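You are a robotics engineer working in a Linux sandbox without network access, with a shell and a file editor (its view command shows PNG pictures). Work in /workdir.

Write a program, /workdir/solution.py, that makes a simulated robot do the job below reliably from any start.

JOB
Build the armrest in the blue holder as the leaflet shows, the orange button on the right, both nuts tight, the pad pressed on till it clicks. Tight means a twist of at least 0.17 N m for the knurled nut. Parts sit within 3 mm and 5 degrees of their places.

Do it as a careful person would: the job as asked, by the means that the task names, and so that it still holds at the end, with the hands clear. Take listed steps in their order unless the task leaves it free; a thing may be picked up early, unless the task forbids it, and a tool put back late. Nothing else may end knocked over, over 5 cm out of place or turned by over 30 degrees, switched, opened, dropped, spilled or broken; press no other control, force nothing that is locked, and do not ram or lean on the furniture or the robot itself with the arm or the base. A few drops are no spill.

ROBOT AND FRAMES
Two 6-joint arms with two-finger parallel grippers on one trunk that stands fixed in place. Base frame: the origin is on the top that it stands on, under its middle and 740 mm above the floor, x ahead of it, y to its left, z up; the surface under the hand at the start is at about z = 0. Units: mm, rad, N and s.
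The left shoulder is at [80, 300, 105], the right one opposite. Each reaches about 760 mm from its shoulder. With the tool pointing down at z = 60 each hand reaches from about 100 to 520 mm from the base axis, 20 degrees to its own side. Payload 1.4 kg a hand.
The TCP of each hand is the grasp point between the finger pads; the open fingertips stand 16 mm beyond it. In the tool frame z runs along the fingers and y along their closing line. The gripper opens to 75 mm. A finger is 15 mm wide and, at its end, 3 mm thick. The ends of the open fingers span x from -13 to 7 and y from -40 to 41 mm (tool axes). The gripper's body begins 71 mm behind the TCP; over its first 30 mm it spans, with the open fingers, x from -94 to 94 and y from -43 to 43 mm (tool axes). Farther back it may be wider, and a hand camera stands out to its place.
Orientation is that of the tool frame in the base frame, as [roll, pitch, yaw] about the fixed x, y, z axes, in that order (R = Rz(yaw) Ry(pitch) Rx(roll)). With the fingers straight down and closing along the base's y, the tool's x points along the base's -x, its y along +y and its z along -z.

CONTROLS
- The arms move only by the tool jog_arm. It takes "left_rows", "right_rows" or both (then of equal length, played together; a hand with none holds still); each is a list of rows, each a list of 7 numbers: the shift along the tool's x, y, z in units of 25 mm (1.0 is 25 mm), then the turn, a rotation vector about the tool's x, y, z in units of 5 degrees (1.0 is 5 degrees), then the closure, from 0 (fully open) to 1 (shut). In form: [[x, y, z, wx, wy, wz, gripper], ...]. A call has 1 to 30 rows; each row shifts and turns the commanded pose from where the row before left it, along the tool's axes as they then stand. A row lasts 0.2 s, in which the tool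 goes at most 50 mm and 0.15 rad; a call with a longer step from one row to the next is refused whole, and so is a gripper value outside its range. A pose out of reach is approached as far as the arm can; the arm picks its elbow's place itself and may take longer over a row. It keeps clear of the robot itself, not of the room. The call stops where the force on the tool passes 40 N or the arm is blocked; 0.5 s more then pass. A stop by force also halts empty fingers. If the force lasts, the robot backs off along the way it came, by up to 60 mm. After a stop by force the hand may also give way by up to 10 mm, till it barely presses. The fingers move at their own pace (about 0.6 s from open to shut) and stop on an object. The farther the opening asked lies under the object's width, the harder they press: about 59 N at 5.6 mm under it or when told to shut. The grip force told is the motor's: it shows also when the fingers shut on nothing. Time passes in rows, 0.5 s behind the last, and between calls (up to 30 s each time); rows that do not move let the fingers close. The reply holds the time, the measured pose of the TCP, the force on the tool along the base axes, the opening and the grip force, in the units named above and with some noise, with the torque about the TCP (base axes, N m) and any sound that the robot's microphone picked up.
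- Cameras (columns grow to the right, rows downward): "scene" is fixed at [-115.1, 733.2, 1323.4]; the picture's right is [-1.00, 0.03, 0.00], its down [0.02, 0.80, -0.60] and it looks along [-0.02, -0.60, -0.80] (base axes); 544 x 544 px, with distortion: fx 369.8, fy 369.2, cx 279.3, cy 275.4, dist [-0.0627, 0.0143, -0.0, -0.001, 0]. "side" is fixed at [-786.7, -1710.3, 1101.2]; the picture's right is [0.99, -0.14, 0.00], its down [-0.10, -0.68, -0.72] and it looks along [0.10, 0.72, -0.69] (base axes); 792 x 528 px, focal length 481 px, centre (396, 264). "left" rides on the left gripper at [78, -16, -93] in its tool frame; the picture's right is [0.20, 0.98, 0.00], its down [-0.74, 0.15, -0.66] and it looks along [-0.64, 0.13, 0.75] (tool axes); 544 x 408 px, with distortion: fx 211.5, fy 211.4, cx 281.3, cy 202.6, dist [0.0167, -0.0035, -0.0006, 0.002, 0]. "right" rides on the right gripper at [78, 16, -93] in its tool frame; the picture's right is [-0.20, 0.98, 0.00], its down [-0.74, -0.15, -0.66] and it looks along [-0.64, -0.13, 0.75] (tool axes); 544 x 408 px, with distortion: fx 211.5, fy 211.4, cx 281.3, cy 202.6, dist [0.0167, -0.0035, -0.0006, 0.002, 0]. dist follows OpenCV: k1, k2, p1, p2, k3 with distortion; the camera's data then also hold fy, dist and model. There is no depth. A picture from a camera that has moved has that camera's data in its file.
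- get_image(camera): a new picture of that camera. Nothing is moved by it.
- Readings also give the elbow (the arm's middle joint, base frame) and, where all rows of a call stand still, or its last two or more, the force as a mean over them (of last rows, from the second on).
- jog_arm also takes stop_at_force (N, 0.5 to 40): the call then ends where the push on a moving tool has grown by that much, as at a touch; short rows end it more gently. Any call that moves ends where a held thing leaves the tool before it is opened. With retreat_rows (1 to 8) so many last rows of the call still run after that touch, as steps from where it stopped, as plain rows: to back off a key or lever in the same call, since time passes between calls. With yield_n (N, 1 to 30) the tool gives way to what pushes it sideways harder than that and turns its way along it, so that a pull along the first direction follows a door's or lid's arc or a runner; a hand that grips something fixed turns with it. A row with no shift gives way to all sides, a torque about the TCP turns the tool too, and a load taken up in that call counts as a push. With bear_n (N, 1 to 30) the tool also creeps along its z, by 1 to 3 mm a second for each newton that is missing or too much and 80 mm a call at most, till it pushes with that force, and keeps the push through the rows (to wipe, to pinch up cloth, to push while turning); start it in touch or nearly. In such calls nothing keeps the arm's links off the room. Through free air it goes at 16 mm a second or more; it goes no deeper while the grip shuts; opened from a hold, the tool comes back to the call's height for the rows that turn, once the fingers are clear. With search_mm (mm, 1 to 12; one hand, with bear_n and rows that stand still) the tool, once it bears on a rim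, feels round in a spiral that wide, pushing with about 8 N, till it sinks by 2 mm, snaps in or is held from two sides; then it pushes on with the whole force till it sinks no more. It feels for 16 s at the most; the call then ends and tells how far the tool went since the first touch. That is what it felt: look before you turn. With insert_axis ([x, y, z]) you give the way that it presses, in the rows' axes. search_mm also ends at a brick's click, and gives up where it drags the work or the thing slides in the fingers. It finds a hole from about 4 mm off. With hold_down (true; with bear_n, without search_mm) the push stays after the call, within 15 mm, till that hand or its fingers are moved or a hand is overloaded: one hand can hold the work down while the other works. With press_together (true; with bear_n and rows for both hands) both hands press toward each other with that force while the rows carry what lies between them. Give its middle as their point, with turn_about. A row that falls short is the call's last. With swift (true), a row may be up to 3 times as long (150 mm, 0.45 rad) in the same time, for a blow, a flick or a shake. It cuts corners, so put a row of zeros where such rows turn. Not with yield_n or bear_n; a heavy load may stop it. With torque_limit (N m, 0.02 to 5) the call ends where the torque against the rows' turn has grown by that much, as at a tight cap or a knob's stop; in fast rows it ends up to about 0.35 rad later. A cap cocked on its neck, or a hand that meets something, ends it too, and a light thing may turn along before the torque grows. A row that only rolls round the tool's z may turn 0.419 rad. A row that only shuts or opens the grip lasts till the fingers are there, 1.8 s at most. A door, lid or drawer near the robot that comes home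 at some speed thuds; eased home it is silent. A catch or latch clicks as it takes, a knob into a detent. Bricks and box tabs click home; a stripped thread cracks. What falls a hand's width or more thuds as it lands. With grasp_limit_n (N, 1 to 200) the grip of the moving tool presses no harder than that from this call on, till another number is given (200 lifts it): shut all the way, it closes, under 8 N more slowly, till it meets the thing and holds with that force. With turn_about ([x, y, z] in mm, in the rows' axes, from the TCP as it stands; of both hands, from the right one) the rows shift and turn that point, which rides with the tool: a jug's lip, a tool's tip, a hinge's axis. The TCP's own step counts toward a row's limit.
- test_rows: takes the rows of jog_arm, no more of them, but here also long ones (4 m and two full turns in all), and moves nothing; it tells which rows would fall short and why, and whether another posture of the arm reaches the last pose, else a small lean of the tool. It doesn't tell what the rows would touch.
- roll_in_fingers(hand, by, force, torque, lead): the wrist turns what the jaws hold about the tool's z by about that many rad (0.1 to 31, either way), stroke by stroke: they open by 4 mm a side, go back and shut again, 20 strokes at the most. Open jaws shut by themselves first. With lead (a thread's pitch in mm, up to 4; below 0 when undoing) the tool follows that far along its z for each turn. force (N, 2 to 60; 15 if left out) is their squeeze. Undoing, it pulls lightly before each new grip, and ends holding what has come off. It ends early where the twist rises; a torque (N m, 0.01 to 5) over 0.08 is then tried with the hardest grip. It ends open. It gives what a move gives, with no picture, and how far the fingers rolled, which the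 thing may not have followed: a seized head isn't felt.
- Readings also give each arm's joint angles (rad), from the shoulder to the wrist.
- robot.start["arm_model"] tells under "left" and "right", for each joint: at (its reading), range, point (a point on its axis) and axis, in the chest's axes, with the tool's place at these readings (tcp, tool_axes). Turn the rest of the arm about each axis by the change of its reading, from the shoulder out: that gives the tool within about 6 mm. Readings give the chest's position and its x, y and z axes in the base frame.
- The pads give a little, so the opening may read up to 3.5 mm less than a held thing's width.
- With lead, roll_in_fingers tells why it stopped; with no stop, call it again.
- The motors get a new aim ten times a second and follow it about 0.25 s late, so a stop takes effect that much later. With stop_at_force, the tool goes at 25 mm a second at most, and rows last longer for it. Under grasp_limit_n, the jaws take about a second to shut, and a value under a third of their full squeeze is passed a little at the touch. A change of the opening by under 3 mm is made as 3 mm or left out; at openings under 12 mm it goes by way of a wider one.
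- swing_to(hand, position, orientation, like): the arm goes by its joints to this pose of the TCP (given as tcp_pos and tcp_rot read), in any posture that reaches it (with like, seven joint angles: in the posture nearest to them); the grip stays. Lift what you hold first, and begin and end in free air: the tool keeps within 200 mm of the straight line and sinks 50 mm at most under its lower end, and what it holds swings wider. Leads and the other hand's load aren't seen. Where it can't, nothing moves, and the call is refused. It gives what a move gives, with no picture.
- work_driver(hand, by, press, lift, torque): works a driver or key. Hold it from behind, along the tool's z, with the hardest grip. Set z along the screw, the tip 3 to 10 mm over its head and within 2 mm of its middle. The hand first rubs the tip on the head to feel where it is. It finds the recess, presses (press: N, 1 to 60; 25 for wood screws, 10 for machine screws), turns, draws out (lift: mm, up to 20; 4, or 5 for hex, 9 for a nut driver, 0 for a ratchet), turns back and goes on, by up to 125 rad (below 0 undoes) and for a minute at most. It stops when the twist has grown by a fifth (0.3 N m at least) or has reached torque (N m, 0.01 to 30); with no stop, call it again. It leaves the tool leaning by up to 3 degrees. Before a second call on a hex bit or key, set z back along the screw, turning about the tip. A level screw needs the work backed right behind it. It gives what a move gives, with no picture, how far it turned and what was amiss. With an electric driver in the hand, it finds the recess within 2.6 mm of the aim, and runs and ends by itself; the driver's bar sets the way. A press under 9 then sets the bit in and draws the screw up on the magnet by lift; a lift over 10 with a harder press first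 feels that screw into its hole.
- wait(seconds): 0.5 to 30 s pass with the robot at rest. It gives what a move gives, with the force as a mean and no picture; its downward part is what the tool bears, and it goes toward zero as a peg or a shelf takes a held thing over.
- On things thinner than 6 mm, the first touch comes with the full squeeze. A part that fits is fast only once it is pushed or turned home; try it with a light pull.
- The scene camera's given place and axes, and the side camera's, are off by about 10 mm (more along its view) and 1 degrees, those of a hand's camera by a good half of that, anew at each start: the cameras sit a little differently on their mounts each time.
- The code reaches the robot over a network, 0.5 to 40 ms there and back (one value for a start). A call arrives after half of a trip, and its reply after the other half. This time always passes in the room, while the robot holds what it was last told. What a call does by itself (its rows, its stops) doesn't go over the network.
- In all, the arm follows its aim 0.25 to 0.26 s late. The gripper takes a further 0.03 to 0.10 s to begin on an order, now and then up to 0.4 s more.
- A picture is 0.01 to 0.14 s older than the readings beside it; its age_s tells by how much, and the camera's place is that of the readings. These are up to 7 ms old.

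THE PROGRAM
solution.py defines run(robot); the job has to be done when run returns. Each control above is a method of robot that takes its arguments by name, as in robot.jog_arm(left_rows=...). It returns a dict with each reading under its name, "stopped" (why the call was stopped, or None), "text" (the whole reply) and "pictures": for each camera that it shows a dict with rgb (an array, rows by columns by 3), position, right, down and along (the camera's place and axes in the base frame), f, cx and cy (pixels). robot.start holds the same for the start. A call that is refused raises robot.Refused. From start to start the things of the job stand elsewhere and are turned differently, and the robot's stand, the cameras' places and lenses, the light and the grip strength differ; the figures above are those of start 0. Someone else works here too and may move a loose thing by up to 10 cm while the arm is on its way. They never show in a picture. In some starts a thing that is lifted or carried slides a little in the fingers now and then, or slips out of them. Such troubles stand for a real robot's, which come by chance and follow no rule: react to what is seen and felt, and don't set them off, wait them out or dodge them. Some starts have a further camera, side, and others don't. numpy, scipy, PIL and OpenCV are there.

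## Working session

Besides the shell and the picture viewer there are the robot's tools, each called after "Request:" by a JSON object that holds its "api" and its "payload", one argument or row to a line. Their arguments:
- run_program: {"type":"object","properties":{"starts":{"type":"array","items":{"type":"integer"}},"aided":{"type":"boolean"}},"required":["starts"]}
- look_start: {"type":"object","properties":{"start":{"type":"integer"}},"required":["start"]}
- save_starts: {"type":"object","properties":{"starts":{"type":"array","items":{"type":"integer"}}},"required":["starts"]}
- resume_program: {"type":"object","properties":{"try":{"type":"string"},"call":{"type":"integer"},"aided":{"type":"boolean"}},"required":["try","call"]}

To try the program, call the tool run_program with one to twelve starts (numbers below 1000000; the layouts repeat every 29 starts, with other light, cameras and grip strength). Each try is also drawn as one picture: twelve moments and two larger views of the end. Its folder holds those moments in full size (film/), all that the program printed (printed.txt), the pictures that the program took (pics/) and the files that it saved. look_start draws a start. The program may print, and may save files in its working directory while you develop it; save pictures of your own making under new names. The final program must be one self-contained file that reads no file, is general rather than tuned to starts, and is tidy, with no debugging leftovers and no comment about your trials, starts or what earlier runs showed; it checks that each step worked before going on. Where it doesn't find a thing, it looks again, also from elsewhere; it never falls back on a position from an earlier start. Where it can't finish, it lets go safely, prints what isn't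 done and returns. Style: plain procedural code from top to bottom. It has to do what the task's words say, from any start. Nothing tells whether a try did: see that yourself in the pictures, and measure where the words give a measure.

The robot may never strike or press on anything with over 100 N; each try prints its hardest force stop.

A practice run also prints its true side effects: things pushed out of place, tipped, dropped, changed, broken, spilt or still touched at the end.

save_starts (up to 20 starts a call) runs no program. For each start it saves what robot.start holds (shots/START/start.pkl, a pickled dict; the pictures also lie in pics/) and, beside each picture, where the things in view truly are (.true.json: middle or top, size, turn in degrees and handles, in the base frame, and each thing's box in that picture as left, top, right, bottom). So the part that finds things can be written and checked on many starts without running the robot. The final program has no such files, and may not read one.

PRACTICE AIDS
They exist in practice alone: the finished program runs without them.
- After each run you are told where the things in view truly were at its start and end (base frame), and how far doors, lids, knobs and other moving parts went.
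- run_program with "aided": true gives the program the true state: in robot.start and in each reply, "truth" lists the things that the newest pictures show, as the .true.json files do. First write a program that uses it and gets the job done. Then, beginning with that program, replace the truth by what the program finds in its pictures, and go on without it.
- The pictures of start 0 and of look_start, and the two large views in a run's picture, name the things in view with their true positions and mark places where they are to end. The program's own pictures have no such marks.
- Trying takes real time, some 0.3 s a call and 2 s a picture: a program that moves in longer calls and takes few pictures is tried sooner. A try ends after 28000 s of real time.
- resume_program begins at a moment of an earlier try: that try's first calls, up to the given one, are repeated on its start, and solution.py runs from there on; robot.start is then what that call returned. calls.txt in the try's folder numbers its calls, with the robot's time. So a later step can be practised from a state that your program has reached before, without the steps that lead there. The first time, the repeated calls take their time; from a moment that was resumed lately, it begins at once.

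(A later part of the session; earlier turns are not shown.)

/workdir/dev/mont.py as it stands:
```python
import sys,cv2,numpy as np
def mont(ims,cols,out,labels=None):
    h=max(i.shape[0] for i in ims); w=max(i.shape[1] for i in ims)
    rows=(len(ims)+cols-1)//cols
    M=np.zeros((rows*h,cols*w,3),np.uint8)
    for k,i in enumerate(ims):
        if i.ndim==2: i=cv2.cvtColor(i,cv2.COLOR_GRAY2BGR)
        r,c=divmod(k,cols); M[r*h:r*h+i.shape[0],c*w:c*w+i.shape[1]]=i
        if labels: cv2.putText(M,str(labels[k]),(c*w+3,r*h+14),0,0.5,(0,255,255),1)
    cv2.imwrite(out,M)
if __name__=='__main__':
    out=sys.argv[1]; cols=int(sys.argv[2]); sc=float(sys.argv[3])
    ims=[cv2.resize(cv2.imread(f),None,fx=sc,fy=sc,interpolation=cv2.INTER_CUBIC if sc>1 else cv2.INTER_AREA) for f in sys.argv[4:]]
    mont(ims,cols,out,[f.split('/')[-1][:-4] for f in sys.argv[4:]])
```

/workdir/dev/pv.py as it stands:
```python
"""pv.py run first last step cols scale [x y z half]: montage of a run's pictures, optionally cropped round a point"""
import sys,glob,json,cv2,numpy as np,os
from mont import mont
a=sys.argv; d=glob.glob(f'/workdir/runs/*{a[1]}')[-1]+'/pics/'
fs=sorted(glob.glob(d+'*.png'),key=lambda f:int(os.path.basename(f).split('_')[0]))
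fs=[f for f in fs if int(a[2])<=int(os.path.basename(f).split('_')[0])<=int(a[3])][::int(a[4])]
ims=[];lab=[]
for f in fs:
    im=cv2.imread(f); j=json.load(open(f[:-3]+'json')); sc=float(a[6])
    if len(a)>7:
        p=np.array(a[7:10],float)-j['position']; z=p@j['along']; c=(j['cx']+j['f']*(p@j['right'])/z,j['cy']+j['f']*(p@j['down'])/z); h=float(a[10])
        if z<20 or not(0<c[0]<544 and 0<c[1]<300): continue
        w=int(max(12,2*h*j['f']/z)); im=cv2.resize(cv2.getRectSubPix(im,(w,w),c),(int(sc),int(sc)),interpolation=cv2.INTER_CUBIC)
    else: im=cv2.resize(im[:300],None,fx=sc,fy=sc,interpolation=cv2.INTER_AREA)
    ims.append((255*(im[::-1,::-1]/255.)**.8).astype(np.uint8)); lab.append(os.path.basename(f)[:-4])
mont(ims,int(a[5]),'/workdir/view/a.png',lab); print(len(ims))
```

```bash
cd /workdir; awk '/checkpoint sleeve call/,/checkpoint column call/' runs/056_start197/log.txt | cut -c1-150 | head -90
```

```text
== checkpoint sleeve call 225 t 446.1 cpu 148
  inspect column right 3 [ 352.44 -128.46   67.54] 0 False 0.76
  holes [0.86 0.06]
move column left 40.0 None [-0.77  0.   -0.64]
  pick column [  0.8  631.92] [-0.28  0.38 -0.46  0.08  0.12 -0.12] 235
  pick column [  0.81 619.48] [ 0.02  1.53 -0.61  0.19  0.22  0.18] 237
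  width 39.6 [-0.69 -0.28  0.14 -0.    0.02 -0.01]
  in hand 0.76 [ 0.2  -0.77 -2.37  0.72  0.58 -0.14] 242
== checkpoint column_held call 242 t 486.1 cpu 156
  in hand 0.85 [ 3.74 -1.37 -2.89  0.23  0.83 -0.48] 244
  in hand 0.79 [ 0.61 -0.2  -0.74 -0.02  0.09  0.02] 250
  guide column [ -0.2   0.2 -87.9  -0.4  -0.3   0.3] [[0.8, 0.66, 0.54], [0.0, 0.9, 0.87]] 0.64 250
  guide column [ -0.8   1.4 -78.9  -0.7  -0.4   0.3] [[0.81, 0.66], [0.0, 0.84]] 0.66 253
  in hand 0.75 [ 0.42 -0.21 -0.41  0.04  0.07 -0.07] 256
  guide column [ -1.6  -0.6 -80.6  -0.8  -0.2  -0.4] [[0.86, 0.64], [0.0, 0.87]] 0.64 256
  guide column [  0.1   0.1 -81.2  -0.7  -0.4  -0.1] [[0.87, 0.64], [0.0, 0.88]] 0.64 259
  guide column [  0.3  -0.3 -75.1  -0.3   0.1  -0.2] [[0.87, 0.65], [0.0, 0.88]] 0.65 262
  in hand 0.74 [ 0.07 -0.12 -0.22  0.01 -0.04 -0.12] 265
  guide column [  0.4  -2.2 -74.8  -0.    0.5  -0.1] [[0.84, 0.65], [0.0, 0.89]] 0.61 265
  guide column [  2.   -2.1 -87.4   0.2   0.4  -0.1] [[0.86, 0.66], [0.0, 0.85]] 0.66 268
  guide column [  0.4   0.1 -80.8  -0.4  -0.5  -0.1] [[0.86, 0.64], [0.0, 0.87]] 0.64 271
  in hand 0.73 [ 0.3  -0.05 -0.25 -0.02  0.06 -0.02] 274
  guide column [  0.5  -0.4 -76.3   0.    0.   -0.1] [[0.87, 0.62], [0.0, 0.88]] 0.62 274
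  guide column [  0.3  -0.8 -76.4   0.    0.1  -0.1] [[0.87, 0.65], [0.0, 0.88]] 0.65 277
  guide column [  2.3  -2.5 -87.3  -0.2  -0.    0.1] [[0.86, 0.64], [0.0, 0.87]] 0.64 280
  guide column [  1.   -0.4 -78.6  -1.1  -1.3   0.2] [[0.87, 0.64], [0.0, 0.89]] 0.64 283
  in hand 0.74 [ 0.15 -0.02 -0.07  0.    0.05 -0.01] 286
  guide column [  1.2  -0.3 -76.3  -0.   -0.2   0.1] [[0.87, 0.63], [0.0, 0.87]] 0.63 286
  in hand 0.73 [ 0.04 -0.03 -0.02  0.03  0.03  0.02] 289
  guide column [  1.2  -0.1 -76.5   0.5   0.3   0.1] [[0.86, 0.62], [0.0, 0.88]] 0.62 289
Trying again: the column does not go onto the bracket.
  in hand 0.87 [ 0.11 -0.03 -0.1   0.02  0.06  0.01] 291
  in hand 0.87 [ 0.12  0.02 -0.05 -0.02  0.01  0.02] 295
  guide column [ -1.6   2.1 -88.2   0.    0.1   0.3] [[0.88, 0.88, 0.73], [0.0, 0.9, 0.82]] 0.73 302
  guide column [ -0.2   0.4 -79.3  -0.6  -0.4   0.1] [[0.87, 0.72], [0.0, 0.85]] 0.72 305
  guide column [  0.5  -0.4 -75.9  -0.5  -0.2   0.1] [[0.87, 0.67], [0.0, 0.85]] 0.67 308
  in hand 0.76 [-0.04 -0.05  0.01  0.03 -0.04 -0.05] 311
  guide column [  0.7  -1.1 -76.2  -0.1   0.1   0. ] [[0.85, 0.66], [0.0, 0.85]] 0.62 311
  guide column [  2.4  -3.4 -86.9  -0.3  -0.1  -0.2] [[0.85, 0.67], [0.0, 0.83]] 0.67 314
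  guide column [  0.7   1.1 -82.   -0.3  -0.4   0.4] [[0.87, 0.71], [0.0, 0.82]] 0.71 317
  guide column [ -0.    1.5 -77.6   0.1  -0.    0.2] [[0.87, 0.69], [0.0, 0.79]] 0.65 320
  guide column [ -0.4   1.3 -77.6   0.4   0.3  -0. ] [[0.87, 0.66], [0.0, 0.79]] 0.66 323
  guide column [  0.4   0.7 -85.9   0.2   0.1  -0.1] [[0.86, 0.71], [0.0, 0.82]] 0.71 326
  in hand 0.78 [ 0.04 -0.07 -0.09  0.01 -0.02 -0.07] 329
  guide column [  2.4  -1.3 -79.9  -0.8  -1.    0. ] [[0.88, 0.68], [0.0, 0.81]] 0.64 329
  guide column [  0.5  -1.1 -79.8  -0.8  -0.4   0.5] [[0.87, 0.7], [0.0, 0.83]] 0.7 332
  guide column [  0.1  -0.9 -75.9  -0.2   0.2   0.3] [[0.86, 0.66], [0.0, 0.84]] 0.66 335
  guide column [ -0.1  -0.5 -75.9   0.2   0.5   0.1] [[0.86, 0.66], [0.0, 0.83]] 0.66 338
Trying again: the column does not go onto the bracket.
  in hand 0.85 [ 0.21 -0.06 -0.23  0.01  0.05 -0.05] 340
  in hand 0.89 [ 0.07  0.02 -0.05 -0.04  0.01  0.03] 344
  guide column [ -0.8   2.2 -86.6  -0.2  -0.    0.4] [[0.87, 0.87, 0.66], [0.0, 0.89, 0.92]] 0.66 351
  guide column [  0.7  -1.7 -79.5  -1.1  -0.5   0.2] [[0.88, 0.65], [0.0, 0.93]] 0.65 354
  guide column [ -0.2  -0.4 -80.2  -0.9  -0.5  -0. ] [[0.87, 0.68], [0.0, 0.94]] 0.68 357
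  in hand 0.76 [-0.02 -0.05  0.07  0.04  0.02 -0.03] 360
  guide column [ -0.3  -0.8 -76.6  -0.5   0.1  -0.1] [[0.87, 0.63], [0.0, 0.91]] 0.63 360
  in hand 0.77 [ 0.1  -0.07 -0.06  0.04  0.03 -0.05] 363
  guide column [ -0.1  -1.3 -76.7  -0.    0.2  -0.3] [[0.89, 0.65], [0.0, 0.91]] 0.61 363
  guide column [  0.2  -0.7 -86.5  -0.    0.2   0. ] [[0.87, 0.7], [0.0, 0.92]] 0.7 366
  guide column [ -0.1   1.1 -80.1  -0.8  -0.9  -0.1] [[0.89, 0.65], [0.0, 0.92]] 0.65 369
  guide column [ -0.7   1.  -77.4   0.    0.3   0.2] [[0.89, 0.68], [0.0, 0.92]] 0.68 372
  guide column [ -0.9   1.4 -77.8   0.5   0.6   0.1] [[0.88, 0.67], [0.0, 0.92]] 0.67 375
  guide column [ -0.2   1.1 -84.5   0.2   0.4   0.3] [[0.87, 0.69], [0.0, 0.93]] 0.69 378
  guide column [  0.2  -0.9 -78.8  -0.8  -0.4   0.1] [[0.89, 0.7], [0.0, 0.93]] 0.7 381
  guide column [  0.   -0.8 -76.7  -0.2   0.4   0.1] [[0.88, 0.66], [0.0, 0.92]] 0.66 384
  guide column [ -0.   -1.7 -76.7  -0.    0.5  -0. ] [[0.86, 0.67], [0.0, 0.9]] 0.67 387
Trying again: the column does not go onto the bracket.
  in hand 0.88 [-0.05  0.02  0.33  0.02 -0.02 -0.01] 389
  in hand 0.86 [-0.21 -0.05  0.15  0.13  0.01  0.1 ] 393
  on table [-1.72 -0.74 -0.26  0.    0.   -0.  ]
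  inspect column left 3 [305.25 136.92  67.71] 0 False 0.8
  holes [0.86 0.15]
move column left 40.0 None [-0.77  0.   -0.64]
  pick column [  0.7  626.31] [0.81 0.57 0.52 0.03 0.05 0.01] 407
  pick column [  0.77 590.27] [ 0.22 -0.84  0.71  0.14  0.1  -0.14] 409
  width 39.6 [-1.08 -0.27 -0.02 -0.    0.   -0.  ]
  in hand 0.86 [-0.44 -0.65 -0.93 -0.12 -0.19 -0.42] 414
== checkpoint column_held call 414 t 669.6 cpu 180
  in hand 0.86 [ 0.29 -0.14 -0.33  0.02  0.04 -0.03] 416
  in hand 0.79 [ 0.3  -0.02 -0.39  0.06  0.05  0.16] 423
  guide column [  0.2   0.1 -86.3  -0.2  -0.3  -0.1] [[0.86, 0.87, 0.63], [0.0, 0.86, 0.86]] 0.55 423
  in hand 0.75 [ 0.3   0.09 -0.32 -0.11  0.03  0.05] 426
  guide column [  2.2   0.4 -78.2  -0.6  -1.2  -0.3] [[0.84, 0.64], [0.0, 0.84]] 0.64 426
  in hand 0.75 [ 0.21 -0.1  -0.26  0.01 -0.01 -0.08] 429
  guide column [ -1.4  -0.5 -78.3  -0.8   0.1   0.3] [[0.85, 0.63], [0.0, 0.83]] 0.63 429
  guide column [  0.2   0.  -78.8  -0.5  -0.3   0.2] [[0.86, 0.67], [0.0, 0.84]] 0.67 432
  guide column [  0.5   0.2 -75.1  -0.1   0.2   0.2] [[0.86, 0.66], [0.0, 0.84]] 0.66 435
  guide column [  0.4  -0.1 -75.3  -0.1   0.2   0.2] [[0.85, 0.65], [0.0, 0.82]] 0.65 438
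  in hand 0.74 [ 0.01 -0.02 -0.04  0.    0.03 -0.07] 441
  guide column [  1.2  -1.5 -86.2  -0.3   0.1   0.2] [[0.85, 0.62], [0.0, 0.84]] 0.62 441
```

```bash
cd /workdir; awk '/checkpoint survey call/,/checkpoint bracket call/' runs/056_start194/log.txt | cut -c1-150 | head -50;  awk '/checkpoint sleeve call/,/checkpoint column call/' runs/056_start194/log.txt | cut -c1-150 | head -70
```

```text
== checkpoint survey call 74 t 158.8 cpu 110
  inspect bracket left 3 [456.85 165.37  82.51] 0 False 0.79
  button     121  | [283  -6  18] y-80 t0 c0.51 s0.78 m0.40 | [283  -6  18] y177 t0 c0.49 s0.78 m0.39 | [285  -9  18] y-16 t162 c0.46 s0.34 m0.13
  inspect button right 3 [282.52  -6.48  18.36] 0 False 0.78
move button left 28.0 [268.82 404.69   0.  ] [ 0.34  0.   -0.94]
  pick button [  0.88 150.82] [-0.65 -0.25 -0.04 -0.02 -0.01 -0.  ] 94
  pick button [  0.83 158.86] [-0.4   0.11 -0.19 -0.07  0.02 -0.02] 96
  width 25.9 [ 0.24  0.47 -0.84  0.   -0.   -0.  ]
  in hand 0.76 [ 0.51  0.28  0.98 -0.07 -0.01 -0.02] 102
  in hand 0.84 [-0.12 -0.03  0.8   0.07  0.88  0.02] 106
  on table [-0.71 -0.36  1.53  0.    0.01  0.  ]
  inspect bracket left 3 [456.62 164.76  82.67] 0 False 0.78
move bracket right 6.0 None [-0.87  0.   -0.5 ]
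  pick bracket [  0.79 807.38] [ 3.89 -0.22  2.42  0.22 -0.37 -0.53] 123
  pick bracket [  0.78 750.8 ] [ 0.54  0.16 -0.92  0.05 -0.52 -0.35] 125
  width 5.8 [ 1.18  0.1  -0.15 -0.   -0.01 -0.01]
  in hand 0.76 [-0.03 -0.33 -0.41  0.08  0.19 -0.11] 131
== checkpoint bracket_held call 131 t 326.4 cpu 139
  in hand 0.78 [ 0.03  0.04  0.09 -0.14  0.19 -0.03] 133
  guide bracket [ -1.7  -2.1 -43.7  -0.3   0.3  -0.2] [[0.77, 0.79, 0.66], [0.83, 0.7, 0.69]] 0.66 139
  guide bracket [  1.2   3.6 -35.    1.3  -0.7  -0. ] [[0.78, 0.7], [0.83, 0.69]] 0.66 142
  guide bracket [  1.    0.7 -34.4   0.6  -0.6  -0.3] [[0.77, 0.72], [0.85, 0.67]] 0.72 145
  guide bracket [ -2.   -1.6 -28.9   0.1  -0.   -0.2] [[0.76, 0.66], [0.86, 0.7]] 0.66 148
  guide bracket [ -1.6  -1.6 -40.3  -0.2   0.   -0.3] [[0.75, 0.67], [0.85, 0.67]] 0.67 151
  guide bracket [ -0.8  -0.4 -36.    0.5  -0.4  -0.2] [[0.78, 0.65], [0.82, 0.68]] 0.65 154
  guide bracket [ -2.3  -1.9 -29.9  -0.3  -0.4   0.1] [[0.77, 0.66], [0.84, 0.67]] 0.66 157
  guide bracket [ -0.5  -0.6 -40.1  -0.3  -0.3   0.1] [[0.76, 0.66], [0.86, 0.66]] 0.66 160
  guide bracket [  0.3   0.3 -33.6   0.4  -0.8   0.2] [[0.77, 0.73], [0.84, 0.68]] 0.73 163
  guide bracket [ -2.6  -1.9 -28.7  -0.3  -0.2   0.4] [[0.77, 0.64], [0.85, 0.69]] 0.64 166
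Trying again: the bracket does not go onto the holder.
  in hand 0.76 [-0.03  0.06  0.05 -0.01 -0.15 -0.  ] 168
  in hand 0.79 [-0.03 -0.02  0.12  0.03  0.17  0.03] 171
  guide bracket [  1.1  -2.5 -44.6  -0.4   0.   -0.4] [[0.77, 0.79, 0.66], [0.69, 0.72, 0.71]] 0.66 177
  guide bracket [ -0.6   0.8 -29.8   1.5  -1.2   0.1] [[0.79, 0.69], [0.88, 0.74]] 0.69 180
  guide bracket [  0.4   0.4 -30.6   1.2  -1.3  -0.1] [[0.78, 0.69], [0.8, 0.76]] 0.69 183
  guide bracket [ -4.   -3.3 -30.1  -0.3  -0.   -0.2] [[0.78, 0.7], [0.85, 0.73]] 0.7 186
  guide bracket [ -3.3  -3.9 -41.3  -0.3  -0.   -0.3] [[0.76, 0.74], [0.8, 0.73]] 0.74 189
  in hand 0.72 [-0.03 -0.02  0.03 -0.02 -0.02  0.01] 192
  guide bracket [ -1.1  -1.  -35.8   0.7  -0.6  -0.1] [[0.78, 0.62], [0.83, 0.71]] 0.62 192
  guide bracket [ -2.7  -0.9 -29.1   0.2  -0.4  -0.1] [[0.76, 0.68], [0.86, 0.74]] 0.68 195
  guide bracket [ -0.9  -0.7 -39.8   0.3  -0.5  -0.2] [[0.78, 0.65], [0.83, 0.74]] 0.65 198
  guide bracket [ -0.6  -0.1 -37.7   0.8  -0.6  -0.2] [[0.77, 0.64], [0.81, 0.75]] 0.64 201
  guide bracket [ -0.2  -0.1 -23.3   0.2  -0.8   0.1] [[0.78, 0.67], [0.86, 0.74]] 0.67 204
  in hand 0.73 [-0.03 -0.01 -0.04  0.02 -0.01  0.02] 207
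  guide bracket [ -0.8   0.4 -12.2  -0.4  -0.3   0.4] [[0.72, 0.74], [0.61, 0.76]] 0.62 207
  guide bracket [-0.7 -1.   0.  -0.6  0.2  0. ] [[0.81, 0.66], [0.61, 0.78]] 0.66 210
  seated bracket [ 0.83  1.22 -0.26] [  0.76 915.41]
== checkpoint bracket call 215 t 406.7 cpu 152
== checkpoint sleeve call 262 t 473.3 cpu 164
  inspect column left 3 [202.46 183.81  66.93] 0 False 0.75
  holes [0.86 0.07]
move column right 40.0 None [-0.77  0.   -0.64]
  pick column [  0.83 640.09] [-0.16 -0.41  0.36 -0.29  0.05 -0.48] 273
  pick column [  0.84 572.65] [-1.62 -0.63  0.54 -0.44 -0.02 -0.28] 275
  width 39.6 [-1.31 -0.95 -0.1   0.    0.    0.  ]
  in hand 0.87 [ 1.89  1.72 -2.17 -0.65  0.19  0.48] 279
== checkpoint column_held call 279 t 515.9 cpu 172
  in hand 0.88 [ 0.13  0.05 -0.11 -0.03  0.02  0.02] 281
  guide column [ -1.   -1.7 -86.6   0.2  -0.2   0.3] [[0.86, 0.87, 0.73], [0.0, 0.82, 0.78]] 0.73 289
  guide column [  0.7   3.1 -77.7   1.2  -0.7  -0.3] [[0.88, 0.88], [0.0, 0.79]] 0.81 292
  guide column [ -1.3   0.7 -79.5   0.6  -0.3   0. ] [[0.89, 0.75], [0.0, 0.91]] 0.75 295
  guide column [  2.2  -0.1 -78.8   0.6  -1.2  -0.3] [[0.88, 0.88], [0.0, 0.9]] 0.81 298
  guide column [ -0.1  -0.7 -78.5   0.7  -0.8  -0.2] [[0.87, 0.71], [0.0, 0.91]] 0.71 301
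  in hand 0.8 [-0.26 -0.09 -0.07  0.03 -0.12 -0.11] 304
  guide column [ -2.3  -3.5 -77.5  -0.4   0.3  -0.2] [[0.87, 0.71], [0.0, 0.91]] 0.63 304
  guide column [ -2.   -2.8 -86.9  -0.7   0.5  -0.2] [[0.87, 0.8], [0.0, 0.89]] 0.8 307
  guide column [  1.6   0.9 -80.2   0.2  -0.8   0.3] [[0.88, 0.88], [0.0, 0.91]] 0.84 310
  guide column [ -0.3  -0.6 -81.   -0.   -0.3  -0. ] [[0.88, 0.88], [0.0, 0.91]] 0.85 313
  guide column [ -1.5  -1.6 -76.7  -0.3   0.2  -0.1] [[0.88, 0.83], [0.0, 0.92]] 0.83 316
  guide column [ -1.9  -1.7 -85.4  -0.4   0.4  -0.2] [[0.88, 0.82], [0.0, 0.88]] 0.82 319
  guide column [  1.2   1.  -80.1   0.4  -0.7   0.3] [[0.88, 0.88], [0.0, 0.91]] 0.85 322
  guide column [ -2.   -2.6 -81.6  -0.2   0.1   0.1] [[0.87, 0.82], [0.0, 0.9]] 0.82 325
  guide column [ -0.6  -0.2 -80.8   0.2  -0.2   0.1] [[0.87, 0.87], [0.0, 0.9]] 0.85 328
  guide column [ -0.4   0.2 -74.9   0.1  -0.3   0.2] [[0.87, 0.87], [0.0, 0.91]] 0.85 331
  guide column [ -0.5  -0.5 -74.8  -0.2   0.   -0.2] [[0.88, 0.83], [0.0, 0.91]] 0.83 334
Trying again: the column does not go onto the bracket.
  in hand 0.89 [ 0.16  0.04 -0.11 -0.01  0.02 -0.02] 336
  in hand 0.89 [-0.11 -0.01  0.12 -0.03  0.05  0.01] 339
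  guide column [ -3.7  -3.5 -88.5  -0.1   0.2   0.5] [[0.89, 0.82, 0.9], [0.0, 0.85, 0.86]] 0.81 347
  in hand 0.78 [ 0.15  0.   -0.07  0.01  0.05 -0.  ] 350
  guide column [  1.1  -0.3 -80.8   1.   -0.7   0. ] [[0.88, 0.58], [0.0, 0.9]] 0.58 350
  in hand 0.8 [-0.19 -0.02  0.11  0.02 -0.05 -0.  ] 353
  guide column [  3.3   1.8 -79.6   1.1  -1.2  -0.6] [[0.87, 0.65], [0.0, 0.89]] 0.61 353
  guide column [  1.2   0.7 -80.5   0.7  -0.9  -0.3] [[0.9, 0.77], [0.0, 0.89]] 0.77 356
  guide column [  0.9   0.3 -76.3   0.   -0.6  -0.4] [[0.88, 0.85], [0.0, 0.92]] 0.82 359
  guide column [ -0.8   0.8 -75.2  -0.1   0.3  -0.1] [[0.86, 0.79], [0.0, 0.91]] 0.75 362
  guide column [ -1.3  -0.2 -75.4  -0.3   0.5   0.4] [[0.88, 0.83], [0.0, 0.91]] 0.82 365
  guide column [ -1.3   0.7 -85.7  -0.3   0.7   0.6] [[0.88, 0.81], [0.0, 0.85]] 0.81 368
  in hand 0.81 [ 0.45 -0.01 -0.18  0.09  0.16 -0.01] 371
  guide column [  3.6   1.3 -81.4   0.3  -0.7  -0.1] [[0.87, 0.72], [0.0, 0.91]] 0.64 371
  guide column [  0.    0.  -77.1   0.3  -0.3  -0. ] [[0.88, 0.81], [0.0, 0.93]] 0.81 374
  guide column [ -1.2  -1.2 -77.3  -0.7   0.4  -0. ] [[0.89, 0.81], [0.0, 0.92]] 0.81 377
  guide column [ -1.3  -2.2 -85.4  -0.9   0.6  -0.3] [[0.87, 0.84], [0.0, 0.88]] 0.82 380
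  guide column [  1.3   1.3 -78.4   0.2  -0.3  -0.2] [[0.89, 0.85], [0.0, 0.92]] 0.83 383
  guide column [ -2.4  -3.8 -81.   -0.7   0.5  -0.3] [[0.86, 0.78], [0.0, 0.92]] 0.78 386
  guide column [  1.2   2.2 -78.1   0.4  -0.2  -0.1] [[0.89, 0.72], [0.0, 0.92]] 0.72 389
  guide column [  2.2   1.3 -78.5   0.2  -0.6   0.3] [[0.89, 0.85], [0.0, 0.92]] 0.82 392
  guide column [  0.    0.1 -81.   -0.3   0.1   0.1] [[0.88, 0.87], [0.0, 0.91]] 0.83 395
  guide column [ -1.1  -1.1 -74.6   0.    0.    0.1] [[0.89, 0.83], [0.0, 0.93]] 0.83 398
Trying again: the column does not go onto the bracket.
  in hand 0.87 [ 0.15  0.08 -0.2   0.01 -0.02  0.1 ] 400
  in hand 0.88 [-0.01 -0.02 -0.03 -0.01  0.02 -0.01] 403
  in hand 0.79 [ 0.03  0.04 -0.1   0.01 -0.02  0.06] 411
  guide column [ -0.1  -3.6 -87.7   0.   -0.1   0.4] [[0.83, 0.8, 0.68], [0.0, 0.85, 0.73]] 0.63 411
  in hand 0.74 [ 0.16  0.1  -0.13 -0.06 -0.01  0.02] 414
  guide column [  0.8   0.  -81.    0.4   0.    0.2] [[0.8, 0.66], [0.0, 0.76]] 0.62 414
  guide column [ -0.7   0.1 -75.6  -0.    0.4  -0.6] [[0.79, 0.68], [0.0, 0.75]] 0.68 417
  guide column [ -0.4   0.8 -74.5  -0.2   0.7   0.4] [[0.8, 0.65], [0.0, 0.74]] 0.65 420
  guide column [ -1.2   1.9 -62.3   0.4   0.2  -0.1] [[0.8, 0.72], [0.0, 0.77]] 0.72 423
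  in hand 0.75 [ 0.24  0.06 -0.16 -0.07  0.06 -0.13] 426
  guide column [  0.4   1.9 -44.5   0.7  -0.4   0.2] [[0.82, 0.67], [0.0, 0.74]] 0.63 426
  guide column [  0.4   2.2 -36.7   0.6  -0.3   0. ] [[0.83, 0.66], [0.0, 0.75]] 0.66 429
  seated column [ 0.09 -0.13  0.22] [   0.72 1445.93]
== checkpoint column call 434 t 696.2 cpu 212
```

Request:
{"api": "run_program", "payload": {
  "starts": [203,204,205,206,207,208,209,210,211,212]
}}

```text
start 203: the program ran to its end; ended at 1376 s after 746 calls; force stops 0; side effects: none; picture: runs/057_start203/film.png
truly, at the start (base frame, mm): arm bracket middle [119.0, 5.0, 83.0], turned 143.0 degrees; guide sleeve middle [244.0, 309.0, 20.0], turned -43.0 degrees; arm column middle [459.0, 91.0, 68.0], turned 111.0 degrees; height button middle [197.0, -182.0, 19.0], turned 134.0 degrees; button spring middle [463.0, -51.0, 6.0], turned -73.0 degrees; head cover middle [330.0, -275.0, 13.0], turned -97.0 degrees; knurled nut middle [79.0, -160.0, 6.0], turned -83.0 degrees; knurled nut middle [168.0, -373.0, 6.0], turned 104.0 degrees; arm pad middle [432.0, -257.0, 16.0], turned -85.0 degrees; column stand middle [366.0, 300.0, 16.0], turned -90.0 degrees; fittings board middle [256.0, -230.0, 6.0], turned -90.0 degrees; leaflet middle [612.0, -284.0, 133.0], turned -92.0 degrees
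truly, at the end (base frame, mm): arm bracket middle [335.0, 0.0, 95.0], turned -91.0 degrees; guide sleeve middle [276.0, 0.0, 80.0], turned -91.0 degrees; arm column middle [276.0, 0.0, 168.0], turned -91.0 degrees; height button middle [275.0, -47.0, 198.0], turned 149.0 degrees; head cover middle [277.0, 0.0, 211.0], turned -91.0 degrees; arm pad middle [277.0, 0.0, 233.0], turned -92.0 degrees; fittings board middle [256.0, -230.0, 6.0], turned -90.0 degrees; column stand middle [366.0, 300.0, 16.0], turned -90.0 degrees
Done: the bracket.
Done: the sleeve.
Done: the column.
Done: the button.
Done: the spring.
Done: the cover.
Done: the first nut.
Done: the second nut.
Done: the pad.

start 204: the program ran to its end; ended at 1662 s after 1304 calls; force stops 0; side effects: none; picture: runs/057_start204/film.png
truly, at the start (base frame, mm): arm bracket middle [228.0, 346.0, 83.0], turned 124.0 degrees; guide sleeve middle [259.0, 172.0, 20.0], turned 137.0 degrees; arm column middle [442.0, 8.0, 68.0], turned -101.0 degrees; height button middle [282.0, -87.0, 19.0], turned -18.0 degrees; head cover middle [345.0, -235.0, 13.0], turned -100.0 degrees; arm pad middle [449.0, -210.0, 16.0], turned -95.0 degrees; column stand middle [366.0, 300.0, 16.0], turned -90.0 degrees; fittings board middle [256.0, -230.0, 6.0], turned -90.0 degrees; leaflet middle [607.0, -246.0, 133.0], turned -91.0 degrees
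truly, at the end (base frame, mm): arm bracket middle [335.0, 1.0, 95.0], turned -90.0 degrees; guide sleeve middle [277.0, 0.0, 80.0], turned 90.0 degrees; arm column middle [266.0, 169.0, 68.0], turned 8.0 degrees; height button middle [311.0, -372.0, 19.0], turned 127.0 degrees; button spring middle [275.0, 103.0, 6.0], turned 84.0 degrees; head cover middle [345.0, -235.0, 13.0], turned -100.0 degrees; arm pad middle [449.0, -210.0, 16.0], turned -95.0 degrees; column stand middle [366.0, 300.0, 16.0], turned -90.0 degrees; fittings board middle [256.0, -230.0, 6.0], turned -90.0 degrees
Done: the bracket.
Done: the sleeve.
Trying again: the column cannot be lined up.
Trying again: the column cannot be lined up.
Trying again: the column cannot be lined up.
Trying again: the column cannot be lined up.
Trying again: the column cannot be lined up.
Trying again: the column cannot be lined up.
Trying again: the column cannot be lined up.
Trying again: the column cannot be lined up.
Trying again: the column cannot be lined up.
Trying again: the column cannot be lined up.
Trying again: the column cannot be lined up.
Trying again: the column cannot be lined up.
Trying again: the column cannot be lined up.
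Trying again: the column cannot be lined up.
Trying again: the column cannot be lined up.
Trying again: the column cannot be lined up.
Trying again: the column cannot be lined up.
Trying again: the column cannot be lined up.
Stopped because the column could not be fitted. Not done: column, button, spring, cover, first nut, second nut, pad.

start 205: the program ran to its end; ended at 1748 s after 783 calls; force stops 0; side effects: none; picture: runs/057_start205/film.png
truly, at the start (base frame, mm): arm bracket middle [142.0, 99.0, 83.0], turned 84.0 degrees; guide sleeve middle [214.0, -6.0, 20.0], turned -132.0 degrees; arm column middle [227.0, 330.0, 18.0], turned -83.0 degrees; height button middle [346.0, -211.0, 19.0], turned -42.0 degrees; head cover middle [432.0, 52.0, 13.0], turned 74.0 degrees; knurled nut middle [228.0, -411.0, 6.0], turned -46.0 degrees; knurled nut middle [190.0, -309.0, 14.0], turned -164.0 degrees; arm pad middle [412.0, -389.0, 16.0], turned -96.0 degrees; column stand middle [346.0, 246.0, 16.0], turned -52.0 degrees; leaflet middle [592.0, -404.0, 133.0], turned -94.0 degrees; fittings board middle [202.0, -211.0, 6.0], turned -90.0 degrees
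truly, at the end (base frame, mm): arm bracket middle [335.0, -100.0, 95.0], turned -90.0 degrees; guide sleeve middle [276.0, -100.0, 80.0], turned -90.0 degrees; arm column middle [276.0, -100.0, 168.0], turned -91.0 degrees; height button middle [276.0, -148.0, 198.0], turned -45.0 degrees; button spring middle [361.0, -45.0, 5.0], turned -92.0 degrees; head cover middle [249.0, 80.0, 13.0], turned 10.0 degrees; knurled nut middle [228.0, -411.0, 6.0], turned -46.0 degrees; knurled nut middle [190.0, -309.0, 14.0], turned -164.0 degrees; arm pad middle [412.0, -389.0, 16.0], turned -96.0 degrees; fittings board middle [202.0, -211.0, 6.0], turned -90.0 degrees; column stand middle [346.0, 246.0, 16.0], turned -52.0 degrees
Done: the bracket.
Done: the sleeve.
Trying again: the column does not go onto the bracket.
Done: the column.
Done: the button.
Trying again: the spring is not where it was.
Trying again: no hand can take the spring to its seat.
Trying again: the spring is not where it was.
Trying again: no hand can take the spring to its seat.
Trying again: no hand can take the spring to its seat.
Trying again: no hand can take the spring to its seat.
Trying again: no hand can take the spring to its seat.
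Trying again: the spring is not where it was.
Trying again: no hand can take the spring to its seat.
Trying again: the spring is not where it was.
Trying again: no hand can take the spring to its seat.
Trying again: the spring is not where it was.
Trying again: no hand can take the spring to its seat.
Trying again: no hand can take the spring to its seat.
Trying again: no hand can take the spring to its seat.
Trying again: the spring is not where it was.
Trying again: no hand can take the spring to its seat.
Trying again: the spring is not where it was.
Trying again: no hand can take the spring to its seat.
Trying again: the spring is not where it was.
Trying again: no hand can take the spring to its seat.
Trying again: no hand can take the spring to its seat.
Trying again: no hand can take the spring to its seat.
Stopped because the spring could not be fitted. Not done: spring, cover, first nut, second nut, pad.

start 206: the program ran to its end; ended at 1528 s after 858 calls; force stops 0; side effects: none; picture: runs/057_start206/film.png
truly, at the start (base frame, mm): arm bracket middle [495.0, 296.0, 83.0], turned 73.0 degrees; guide sleeve middle [301.0, 334.0, 20.0], turned 15.0 degrees; arm column middle [192.0, 390.0, 68.0], turned 94.0 degrees; height button middle [168.0, 136.0, 19.0], turned -43.0 degrees; head cover middle [338.0, -115.0, 13.0], turned -94.0 degrees; arm pad middle [440.0, -57.0, 16.0], turned -85.0 degrees; column stand middle [366.0, 500.0, 16.0], turned -90.0 degrees; fittings board middle [256.0, -30.0, 6.0], turned -90.0 degrees; leaflet middle [608.0, 24.0, 133.0], turned -91.0 degrees
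truly, at the end (base frame, mm): arm bracket middle [334.0, 200.0, 95.0], turned -91.0 degrees; guide sleeve middle [276.0, 200.0, 80.0], turned 90.0 degrees; arm column middle [275.0, 201.0, 168.0], turned -91.0 degrees; height button middle [275.0, 154.0, 198.0], turned -55.0 degrees; head cover middle [276.0, 201.0, 211.0], turned -90.0 degrees; arm pad middle [276.0, 201.0, 233.0], turned -91.0 degrees; column stand middle [366.0, 500.0, 16.0], turned -90.0 degrees
Done: the bracket.
Done: the sleeve.
Done: the column.
Done: the button.
Done: the spring.
Done: the cover.
Done: the first nut.
Done: the second nut.
Done: the pad.

start 207: the program ran to its end; ended at 1574 s after 826 calls; force stops 0; side effects: none; picture: runs/057_start207/film.png
truly, at the start (base frame, mm): arm bracket middle [195.0, 69.0, 83.0], turned -157.0 degrees; guide sleeve middle [221.0, 286.0, 20.0], turned -147.0 degrees; arm column middle [568.0, 52.0, 68.0], turned 59.0 degrees; height button middle [112.0, -159.0, 19.0], turned 128.0 degrees; button spring middle [432.0, -86.0, 6.0], turned -20.0 degrees; head cover middle [349.0, -266.0, 13.0], turned 87.0 degrees; knurled nut middle [373.0, -139.0, 6.0], turned -45.0 degrees; knurled nut middle [259.0, -371.0, 11.0], turned 15.0 degrees; arm pad middle [437.0, -283.0, 16.0], turned 90.0 degrees; fittings board middle [242.0, -261.0, 6.0], turned -85.0 degrees; leaflet middle [615.0, -390.0, 133.0], turned -90.0 degrees; column stand middle [475.0, 100.0, 16.0], turned -53.0 degrees
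truly, at the end (base frame, mm): arm bracket middle [335.0, -50.0, 95.0], turned -91.0 degrees; guide sleeve middle [276.0, -50.0, 80.0], turned 89.0 degrees; arm column middle [277.0, -49.0, 168.0], turned -91.0 degrees; head cover middle [276.0, -50.0, 211.0], turned 89.0 degrees; knurled nut middle [278.0, 26.0, 229.0], turned 133.0 degrees; arm pad middle [276.0, -50.0, 233.0], turned -91.0 degrees; fittings board middle [242.0, -261.0, 6.0], turned -85.0 degrees
Trying again: the bracket has slipped out of the fingers.
Done: the bracket.
Done: the sleeve.
Done: the column.
Done: the button.
Done: the spring.
Done: the cover.
Done: the first nut.
Done: the second nut.
Done: the pad.

start 208: the program ran to its end; ended at 1582 s after 883 calls; force stops 0; side effects: none; picture: runs/057_start208/film.png
truly, at the start (base frame, mm): arm bracket middle [511.0, 195.0, 83.0], turned 37.0 degrees; guide sleeve middle [167.0, 369.0, 20.0], turned 74.0 degrees; arm column middle [221.0, 478.0, 80.0], turned -171.0 degrees; height button middle [344.0, 0.0, 19.0], turned -101.0 degrees; head cover middle [330.0, -146.0, 13.0], turned -89.0 degrees; knurled nut middle [162.0, -109.0, 6.0], turned 157.0 degrees; knurled nut middle [63.0, -97.0, 6.0], turned -57.0 degrees; arm pad middle [433.0, -129.0, 16.0], turned -79.0 degrees; column stand middle [246.0, 423.0, 16.0], turned -95.0 degrees; leaflet middle [605.0, -180.0, 133.0], turned -90.0 degrees; fittings board middle [256.0, -130.0, 6.0], turned -90.0 degrees
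truly, at the end (base frame, mm): arm bracket middle [334.0, 100.0, 95.0], turned -91.0 degrees; guide sleeve middle [276.0, 100.0, 80.0], turned -90.0 degrees; arm column middle [276.0, 100.0, 168.0], turned -91.0 degrees; head cover middle [276.0, 100.0, 211.0], turned -91.0 degrees; arm pad middle [276.0, 100.0, 233.0], turned -91.0 degrees; column stand middle [246.0, 423.0, 16.0], turned -95.0 degrees; fittings board middle [256.0, -130.0, 6.0], turned -90.0 degrees
Trying again: the bracket does not go onto the holder.
Done: the bracket.
Done: the sleeve.
Done: the column.
Done: the button.
Trying again: the spring is not where it was.
Done: the spring.
Done: the cover.
Done: the first nut.
Trying again: the second nut is not where it was.
Done: the second nut.
Trying again: the pictures do not show clearly where the pad is.
Trying again: the pictures do not show clearly where the pad is.
Done: the pad.

start 209: the program ran to its end; ended at 1420 s after 813 calls; force stops 0; side effects: none; picture: runs/057_start209/film.png
truly, at the start (base frame, mm): arm bracket middle [538.0, 230.0, 83.0], turned -78.0 degrees; guide sleeve middle [349.0, 368.0, 20.0], turned -161.0 degrees; arm column middle [173.0, 483.0, 68.0], turned 65.0 degrees; height button middle [172.0, 122.0, 27.0], turned -38.0 degrees; head cover middle [333.0, -47.0, 13.0], turned -83.0 degrees; knurled nut middle [187.0, 9.0, 12.0], turned -50.0 degrees; arm pad middle [437.0, -66.0, 16.0], turned -93.0 degrees; column stand middle [366.0, 500.0, 16.0], turned -90.0 degrees; leaflet middle [604.0, -71.0, 133.0], turned -92.0 degrees; fittings board middle [189.0, 57.0, 6.0], turned -55.0 degrees
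truly, at the end (base frame, mm): arm bracket middle [335.0, 200.0, 95.0], turned -91.0 degrees; guide sleeve middle [276.0, 200.0, 80.0], turned -91.0 degrees; arm column middle [276.0, 201.0, 168.0], turned -91.0 degrees; height button middle [276.0, 154.0, 198.0], turned -44.0 degrees; head cover middle [276.0, 201.0, 211.0], turned -91.0 degrees; knurled nut middle [278.0, 276.0, 229.0], turned 63.0 degrees; arm pad middle [276.0, 201.0, 233.0], turned -92.0 degrees; column stand middle [366.0, 500.0, 16.0], turned -90.0 degrees
Done: the bracket.
Done: the sleeve.
Done: the column.
Done: the button.
Done: the spring.
Done: the cover.
Done: the first nut.
Done: the second nut.
Done: the pad.

start 210: the program ran to its end; ended at 1965 s after 1208 calls; force stops 0; side effects: none; picture: runs/057_start210/film.png
truly, at the start (base frame, mm): arm bracket middle [122.0, 175.0, 83.0], turned -29.0 degrees; guide sleeve middle [231.0, 264.0, 20.0], turned -93.0 degrees; arm column middle [598.0, 311.0, 18.0], turned 106.0 degrees; height button middle [226.0, 39.0, 19.0], turned 62.0 degrees; button spring middle [493.0, 136.0, 6.0], turned 103.0 degrees; head cover middle [348.0, -118.0, 13.0], turned -97.0 degrees; arm pad middle [445.0, -134.0, 16.0], turned -96.0 degrees; column stand middle [444.0, 287.0, 16.0], turned -89.0 degrees; leaflet middle [621.0, -194.0, 133.0], turned -92.0 degrees; fittings board middle [256.0, -130.0, 6.0], turned -90.0 degrees
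truly, at the end (base frame, mm): arm bracket middle [334.0, 100.0, 95.0], turned -91.0 degrees; guide sleeve middle [276.0, 100.0, 80.0], turned -90.0 degrees; arm column middle [276.0, 100.0, 168.0], turned -91.0 degrees; height button middle [276.0, 53.0, 198.0], turned 9.0 degrees; head cover middle [277.0, 100.0, 211.0], turned -91.0 degrees; arm pad middle [277.0, 100.0, 233.0], turned -91.0 degrees; column stand middle [444.0, 287.0, 16.0], turned -89.0 degrees; fittings board middle [256.0, -130.0, 6.0], turned -90.0 degrees
Trying again: the bracket is held in a way that does not suit its place.
Trying again: the right arm was stopped on its way.
Trying again: the bracket has slipped out of the fingers.
Trying again: the bracket cannot be lined up.
Trying again: the bracket does not go onto the holder.
Trying again: the bracket does not go onto the holder.
Trying again: the pictures do not show clearly where the bracket is.
Done: the bracket.
Done: the sleeve.
Done: the column.
Done: the button.
Done: the spring.
Done: the cover.
Done: the first nut.
Done: the second nut.
Done: the pad.

start 211: the program ran to its end; ended at 1341 s after 732 calls; force stops 0; side effects: none; picture: runs/057_start211/film.png
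truly, at the start (base frame, mm): arm bracket middle [156.0, -37.0, 83.0], turned 148.0 degrees; guide sleeve middle [474.0, 173.0, 20.0], turned -83.0 degrees; arm column middle [448.0, 362.0, 68.0], turned -84.0 degrees; height button middle [245.0, -162.0, 27.0], turned -26.0 degrees; head cover middle [344.0, -253.0, 13.0], turned -90.0 degrees; knurled nut middle [285.0, -265.0, 11.0], turned 173.0 degrees; knurled nut middle [303.0, -439.0, 6.0], turned 4.0 degrees; arm pad middle [424.0, -224.0, 16.0], turned -96.0 degrees; column stand middle [360.0, 377.0, 16.0], turned -114.0 degrees; leaflet middle [588.0, -300.0, 133.0], turned -92.0 degrees; fittings board middle [255.0, -224.0, 6.0], turned -91.0 degrees
truly, at the end (base frame, mm): arm bracket middle [335.0, 0.0, 95.0], turned -91.0 degrees; guide sleeve middle [276.0, 0.0, 80.0], turned -91.0 degrees; arm column middle [276.0, 0.0, 168.0], turned -92.0 degrees; height button middle [275.0, -46.0, 198.0], turned -45.0 degrees; head cover middle [276.0, 1.0, 211.0], turned -92.0 degrees; knurled nut middle [278.0, 75.0, 229.0], turned -123.0 degrees; knurled nut middle [274.0, -75.0, 229.0], turned 113.0 degrees; arm pad middle [276.0, 1.0, 233.0], turned -92.0 degrees; column stand middle [360.0, 377.0, 16.0], turned -114.0 degrees; fittings board middle [255.0, -224.0, 6.0], turned -91.0 degrees
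Done: the bracket.
Done: the sleeve.
Done: the column.
Done: the button.
Done: the spring.
Done: the cover.
Done: the first nut.
Done: the second nut.
Done: the pad.

start 212: the program ran to its end; ended at 1406 s after 767 calls; force stops 0; side effects: none; picture: runs/057_start212/film.png
truly, at the start (base frame, mm): arm bracket middle [153.0, 136.0, 83.0], turned 14.0 degrees; guide sleeve middle [451.0, 199.0, 20.0], turned -125.0 degrees; arm column middle [468.0, 293.0, 68.0], turned 171.0 degrees; height button middle [328.0, 3.0, 19.0], turned -137.0 degrees; head cover middle [337.0, -162.0, 13.0], turned 100.0 degrees; arm pad middle [431.0, -140.0, 16.0], turned -92.0 degrees; column stand middle [366.0, 400.0, 16.0], turned -90.0 degrees; leaflet middle [605.0, -134.0, 133.0], turned -86.0 degrees; fittings board middle [124.0, -82.0, 6.0], turned -75.0 degrees
truly, at the end (base frame, mm): arm bracket middle [334.0, 100.0, 95.0], turned -91.0 degrees; guide sleeve middle [276.0, 100.0, 80.0], turned 90.0 degrees; arm column middle [276.0, 101.0, 168.0], turned -91.0 degrees; height button middle [276.0, 54.0, 198.0], turned -98.0 degrees; head cover middle [277.0, 101.0, 211.0], turned 89.0 degrees; arm pad middle [277.0, 101.0, 233.0], turned -91.0 degrees; column stand middle [366.0, 400.0, 16.0], turned -90.0 degrees; fittings board middle [124.0, -82.0, 6.0], turned -75.0 degrees
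Done: the bracket.
Done: the sleeve.
Done: the column.
Done: the button.
Done: the spring.
Done: the cover.
Done: the first nut.
Done: the second nut.
Done: the pad.
```

```bash
cd /workdir/dev; python pv.py 057_start205 500 900 3 8 200 361 -45 5 45; grep -n "spr" ../runs/049_start176/log.txt | cut -c1-200 | head -20
```

```text
45
1:lea 0.68; hol 0.81; pad 0.97; col 0.81 t86; cov 0.89; boa 0.83; sta 0.81; bra 0.87; but 0.81; sle 0.86; fir 0.90; sec 0.87; spr 0.69 t90; MISSING []
102:  spring     168  | [362 -51   6] y12 t0 c0.44 s0.47 m0.21 | [364 -51   5] y92 t90 c0.43 s0.54 m0.20 | [362 -51   6] y-173 t0 c0.40 s0.49 m0.19
103:  inspect spring right 3 [361.87 -50.9    6.08] 0 False 0.47
104:Trying again: no hand can take the spring to its seat.
105:  spring     179  | [366 -49   5] y87 t90 c0.50 s0.47 m0.20 | [363 -48   6] y-76 t0 c0.48 s0.39 m0.18 | [362 -48   6] y80 t0 c0.49 s0.34 m0.16
106:  inspect spring right 3 [366.3 -49.3   4.7] 90 False 0.47
107:move spring left 15.8 11.5 [296.43 338.93   5.4 ] [-0.  1.  0.]
108:  pick spring [ 0.69 58.58] [-1.   -0.46  0.27  0.   -0.   -0.26] 354
109:  pick spring [ 0.65 67.29] [-3.17 -0.64  0.49 -0.    0.01 -0.33] 356
114:  spring     188  | [290 346   5] y-9 t90 c0.60 s0.65 m0.33 | [290 345   6] y-24 t0 c0.65 s0.45 m0.29 | [290 345   6] y-78 t0 c0.64 s0.44 m0.28
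115:  inspect spring left 3 [289.9  345.77   4.94] 90 False 0.65
116:move spring left 6.8 10.8 None [-1.  0.  0.]
117:  pick spring [ 0.77 61.97] [-0.22 -1.89  0.47 -0.    0.    0.05] 377
118:  pick spring [ 0.89 71.48] [-0.09 -2.54  0.77 -0.02  0.    0.15] 379
121:== checkpoint spring_held call 383 t 710.6 cpu 191
123:  guide spring [  2.1  -0.4 -19.9   0.7  -0.4   0.2] [[0.58, 0.85], [0.93, 0.89]] 390
124:  guide spring [  1.1   0.3 -11.6  -0.1  -0.5  -0.4] [[0.28, 0.85], [0.95, 0.89]] 393
125:  guide spring [ 0.5 -0.6 -3.4  0.1 -0.6 -0.5] [[0.63, 0.19], [0.91, 0.9]] 396
126:  guide spring [ 0.2 -0.3 -0.1  0.5 -0.2 -0.2] [[0.72, 0.02], [0.89, 0.94]] 399
127:  seated spring [-0.2  -0.11 -0.  ] [ 0.82 99.27]
```

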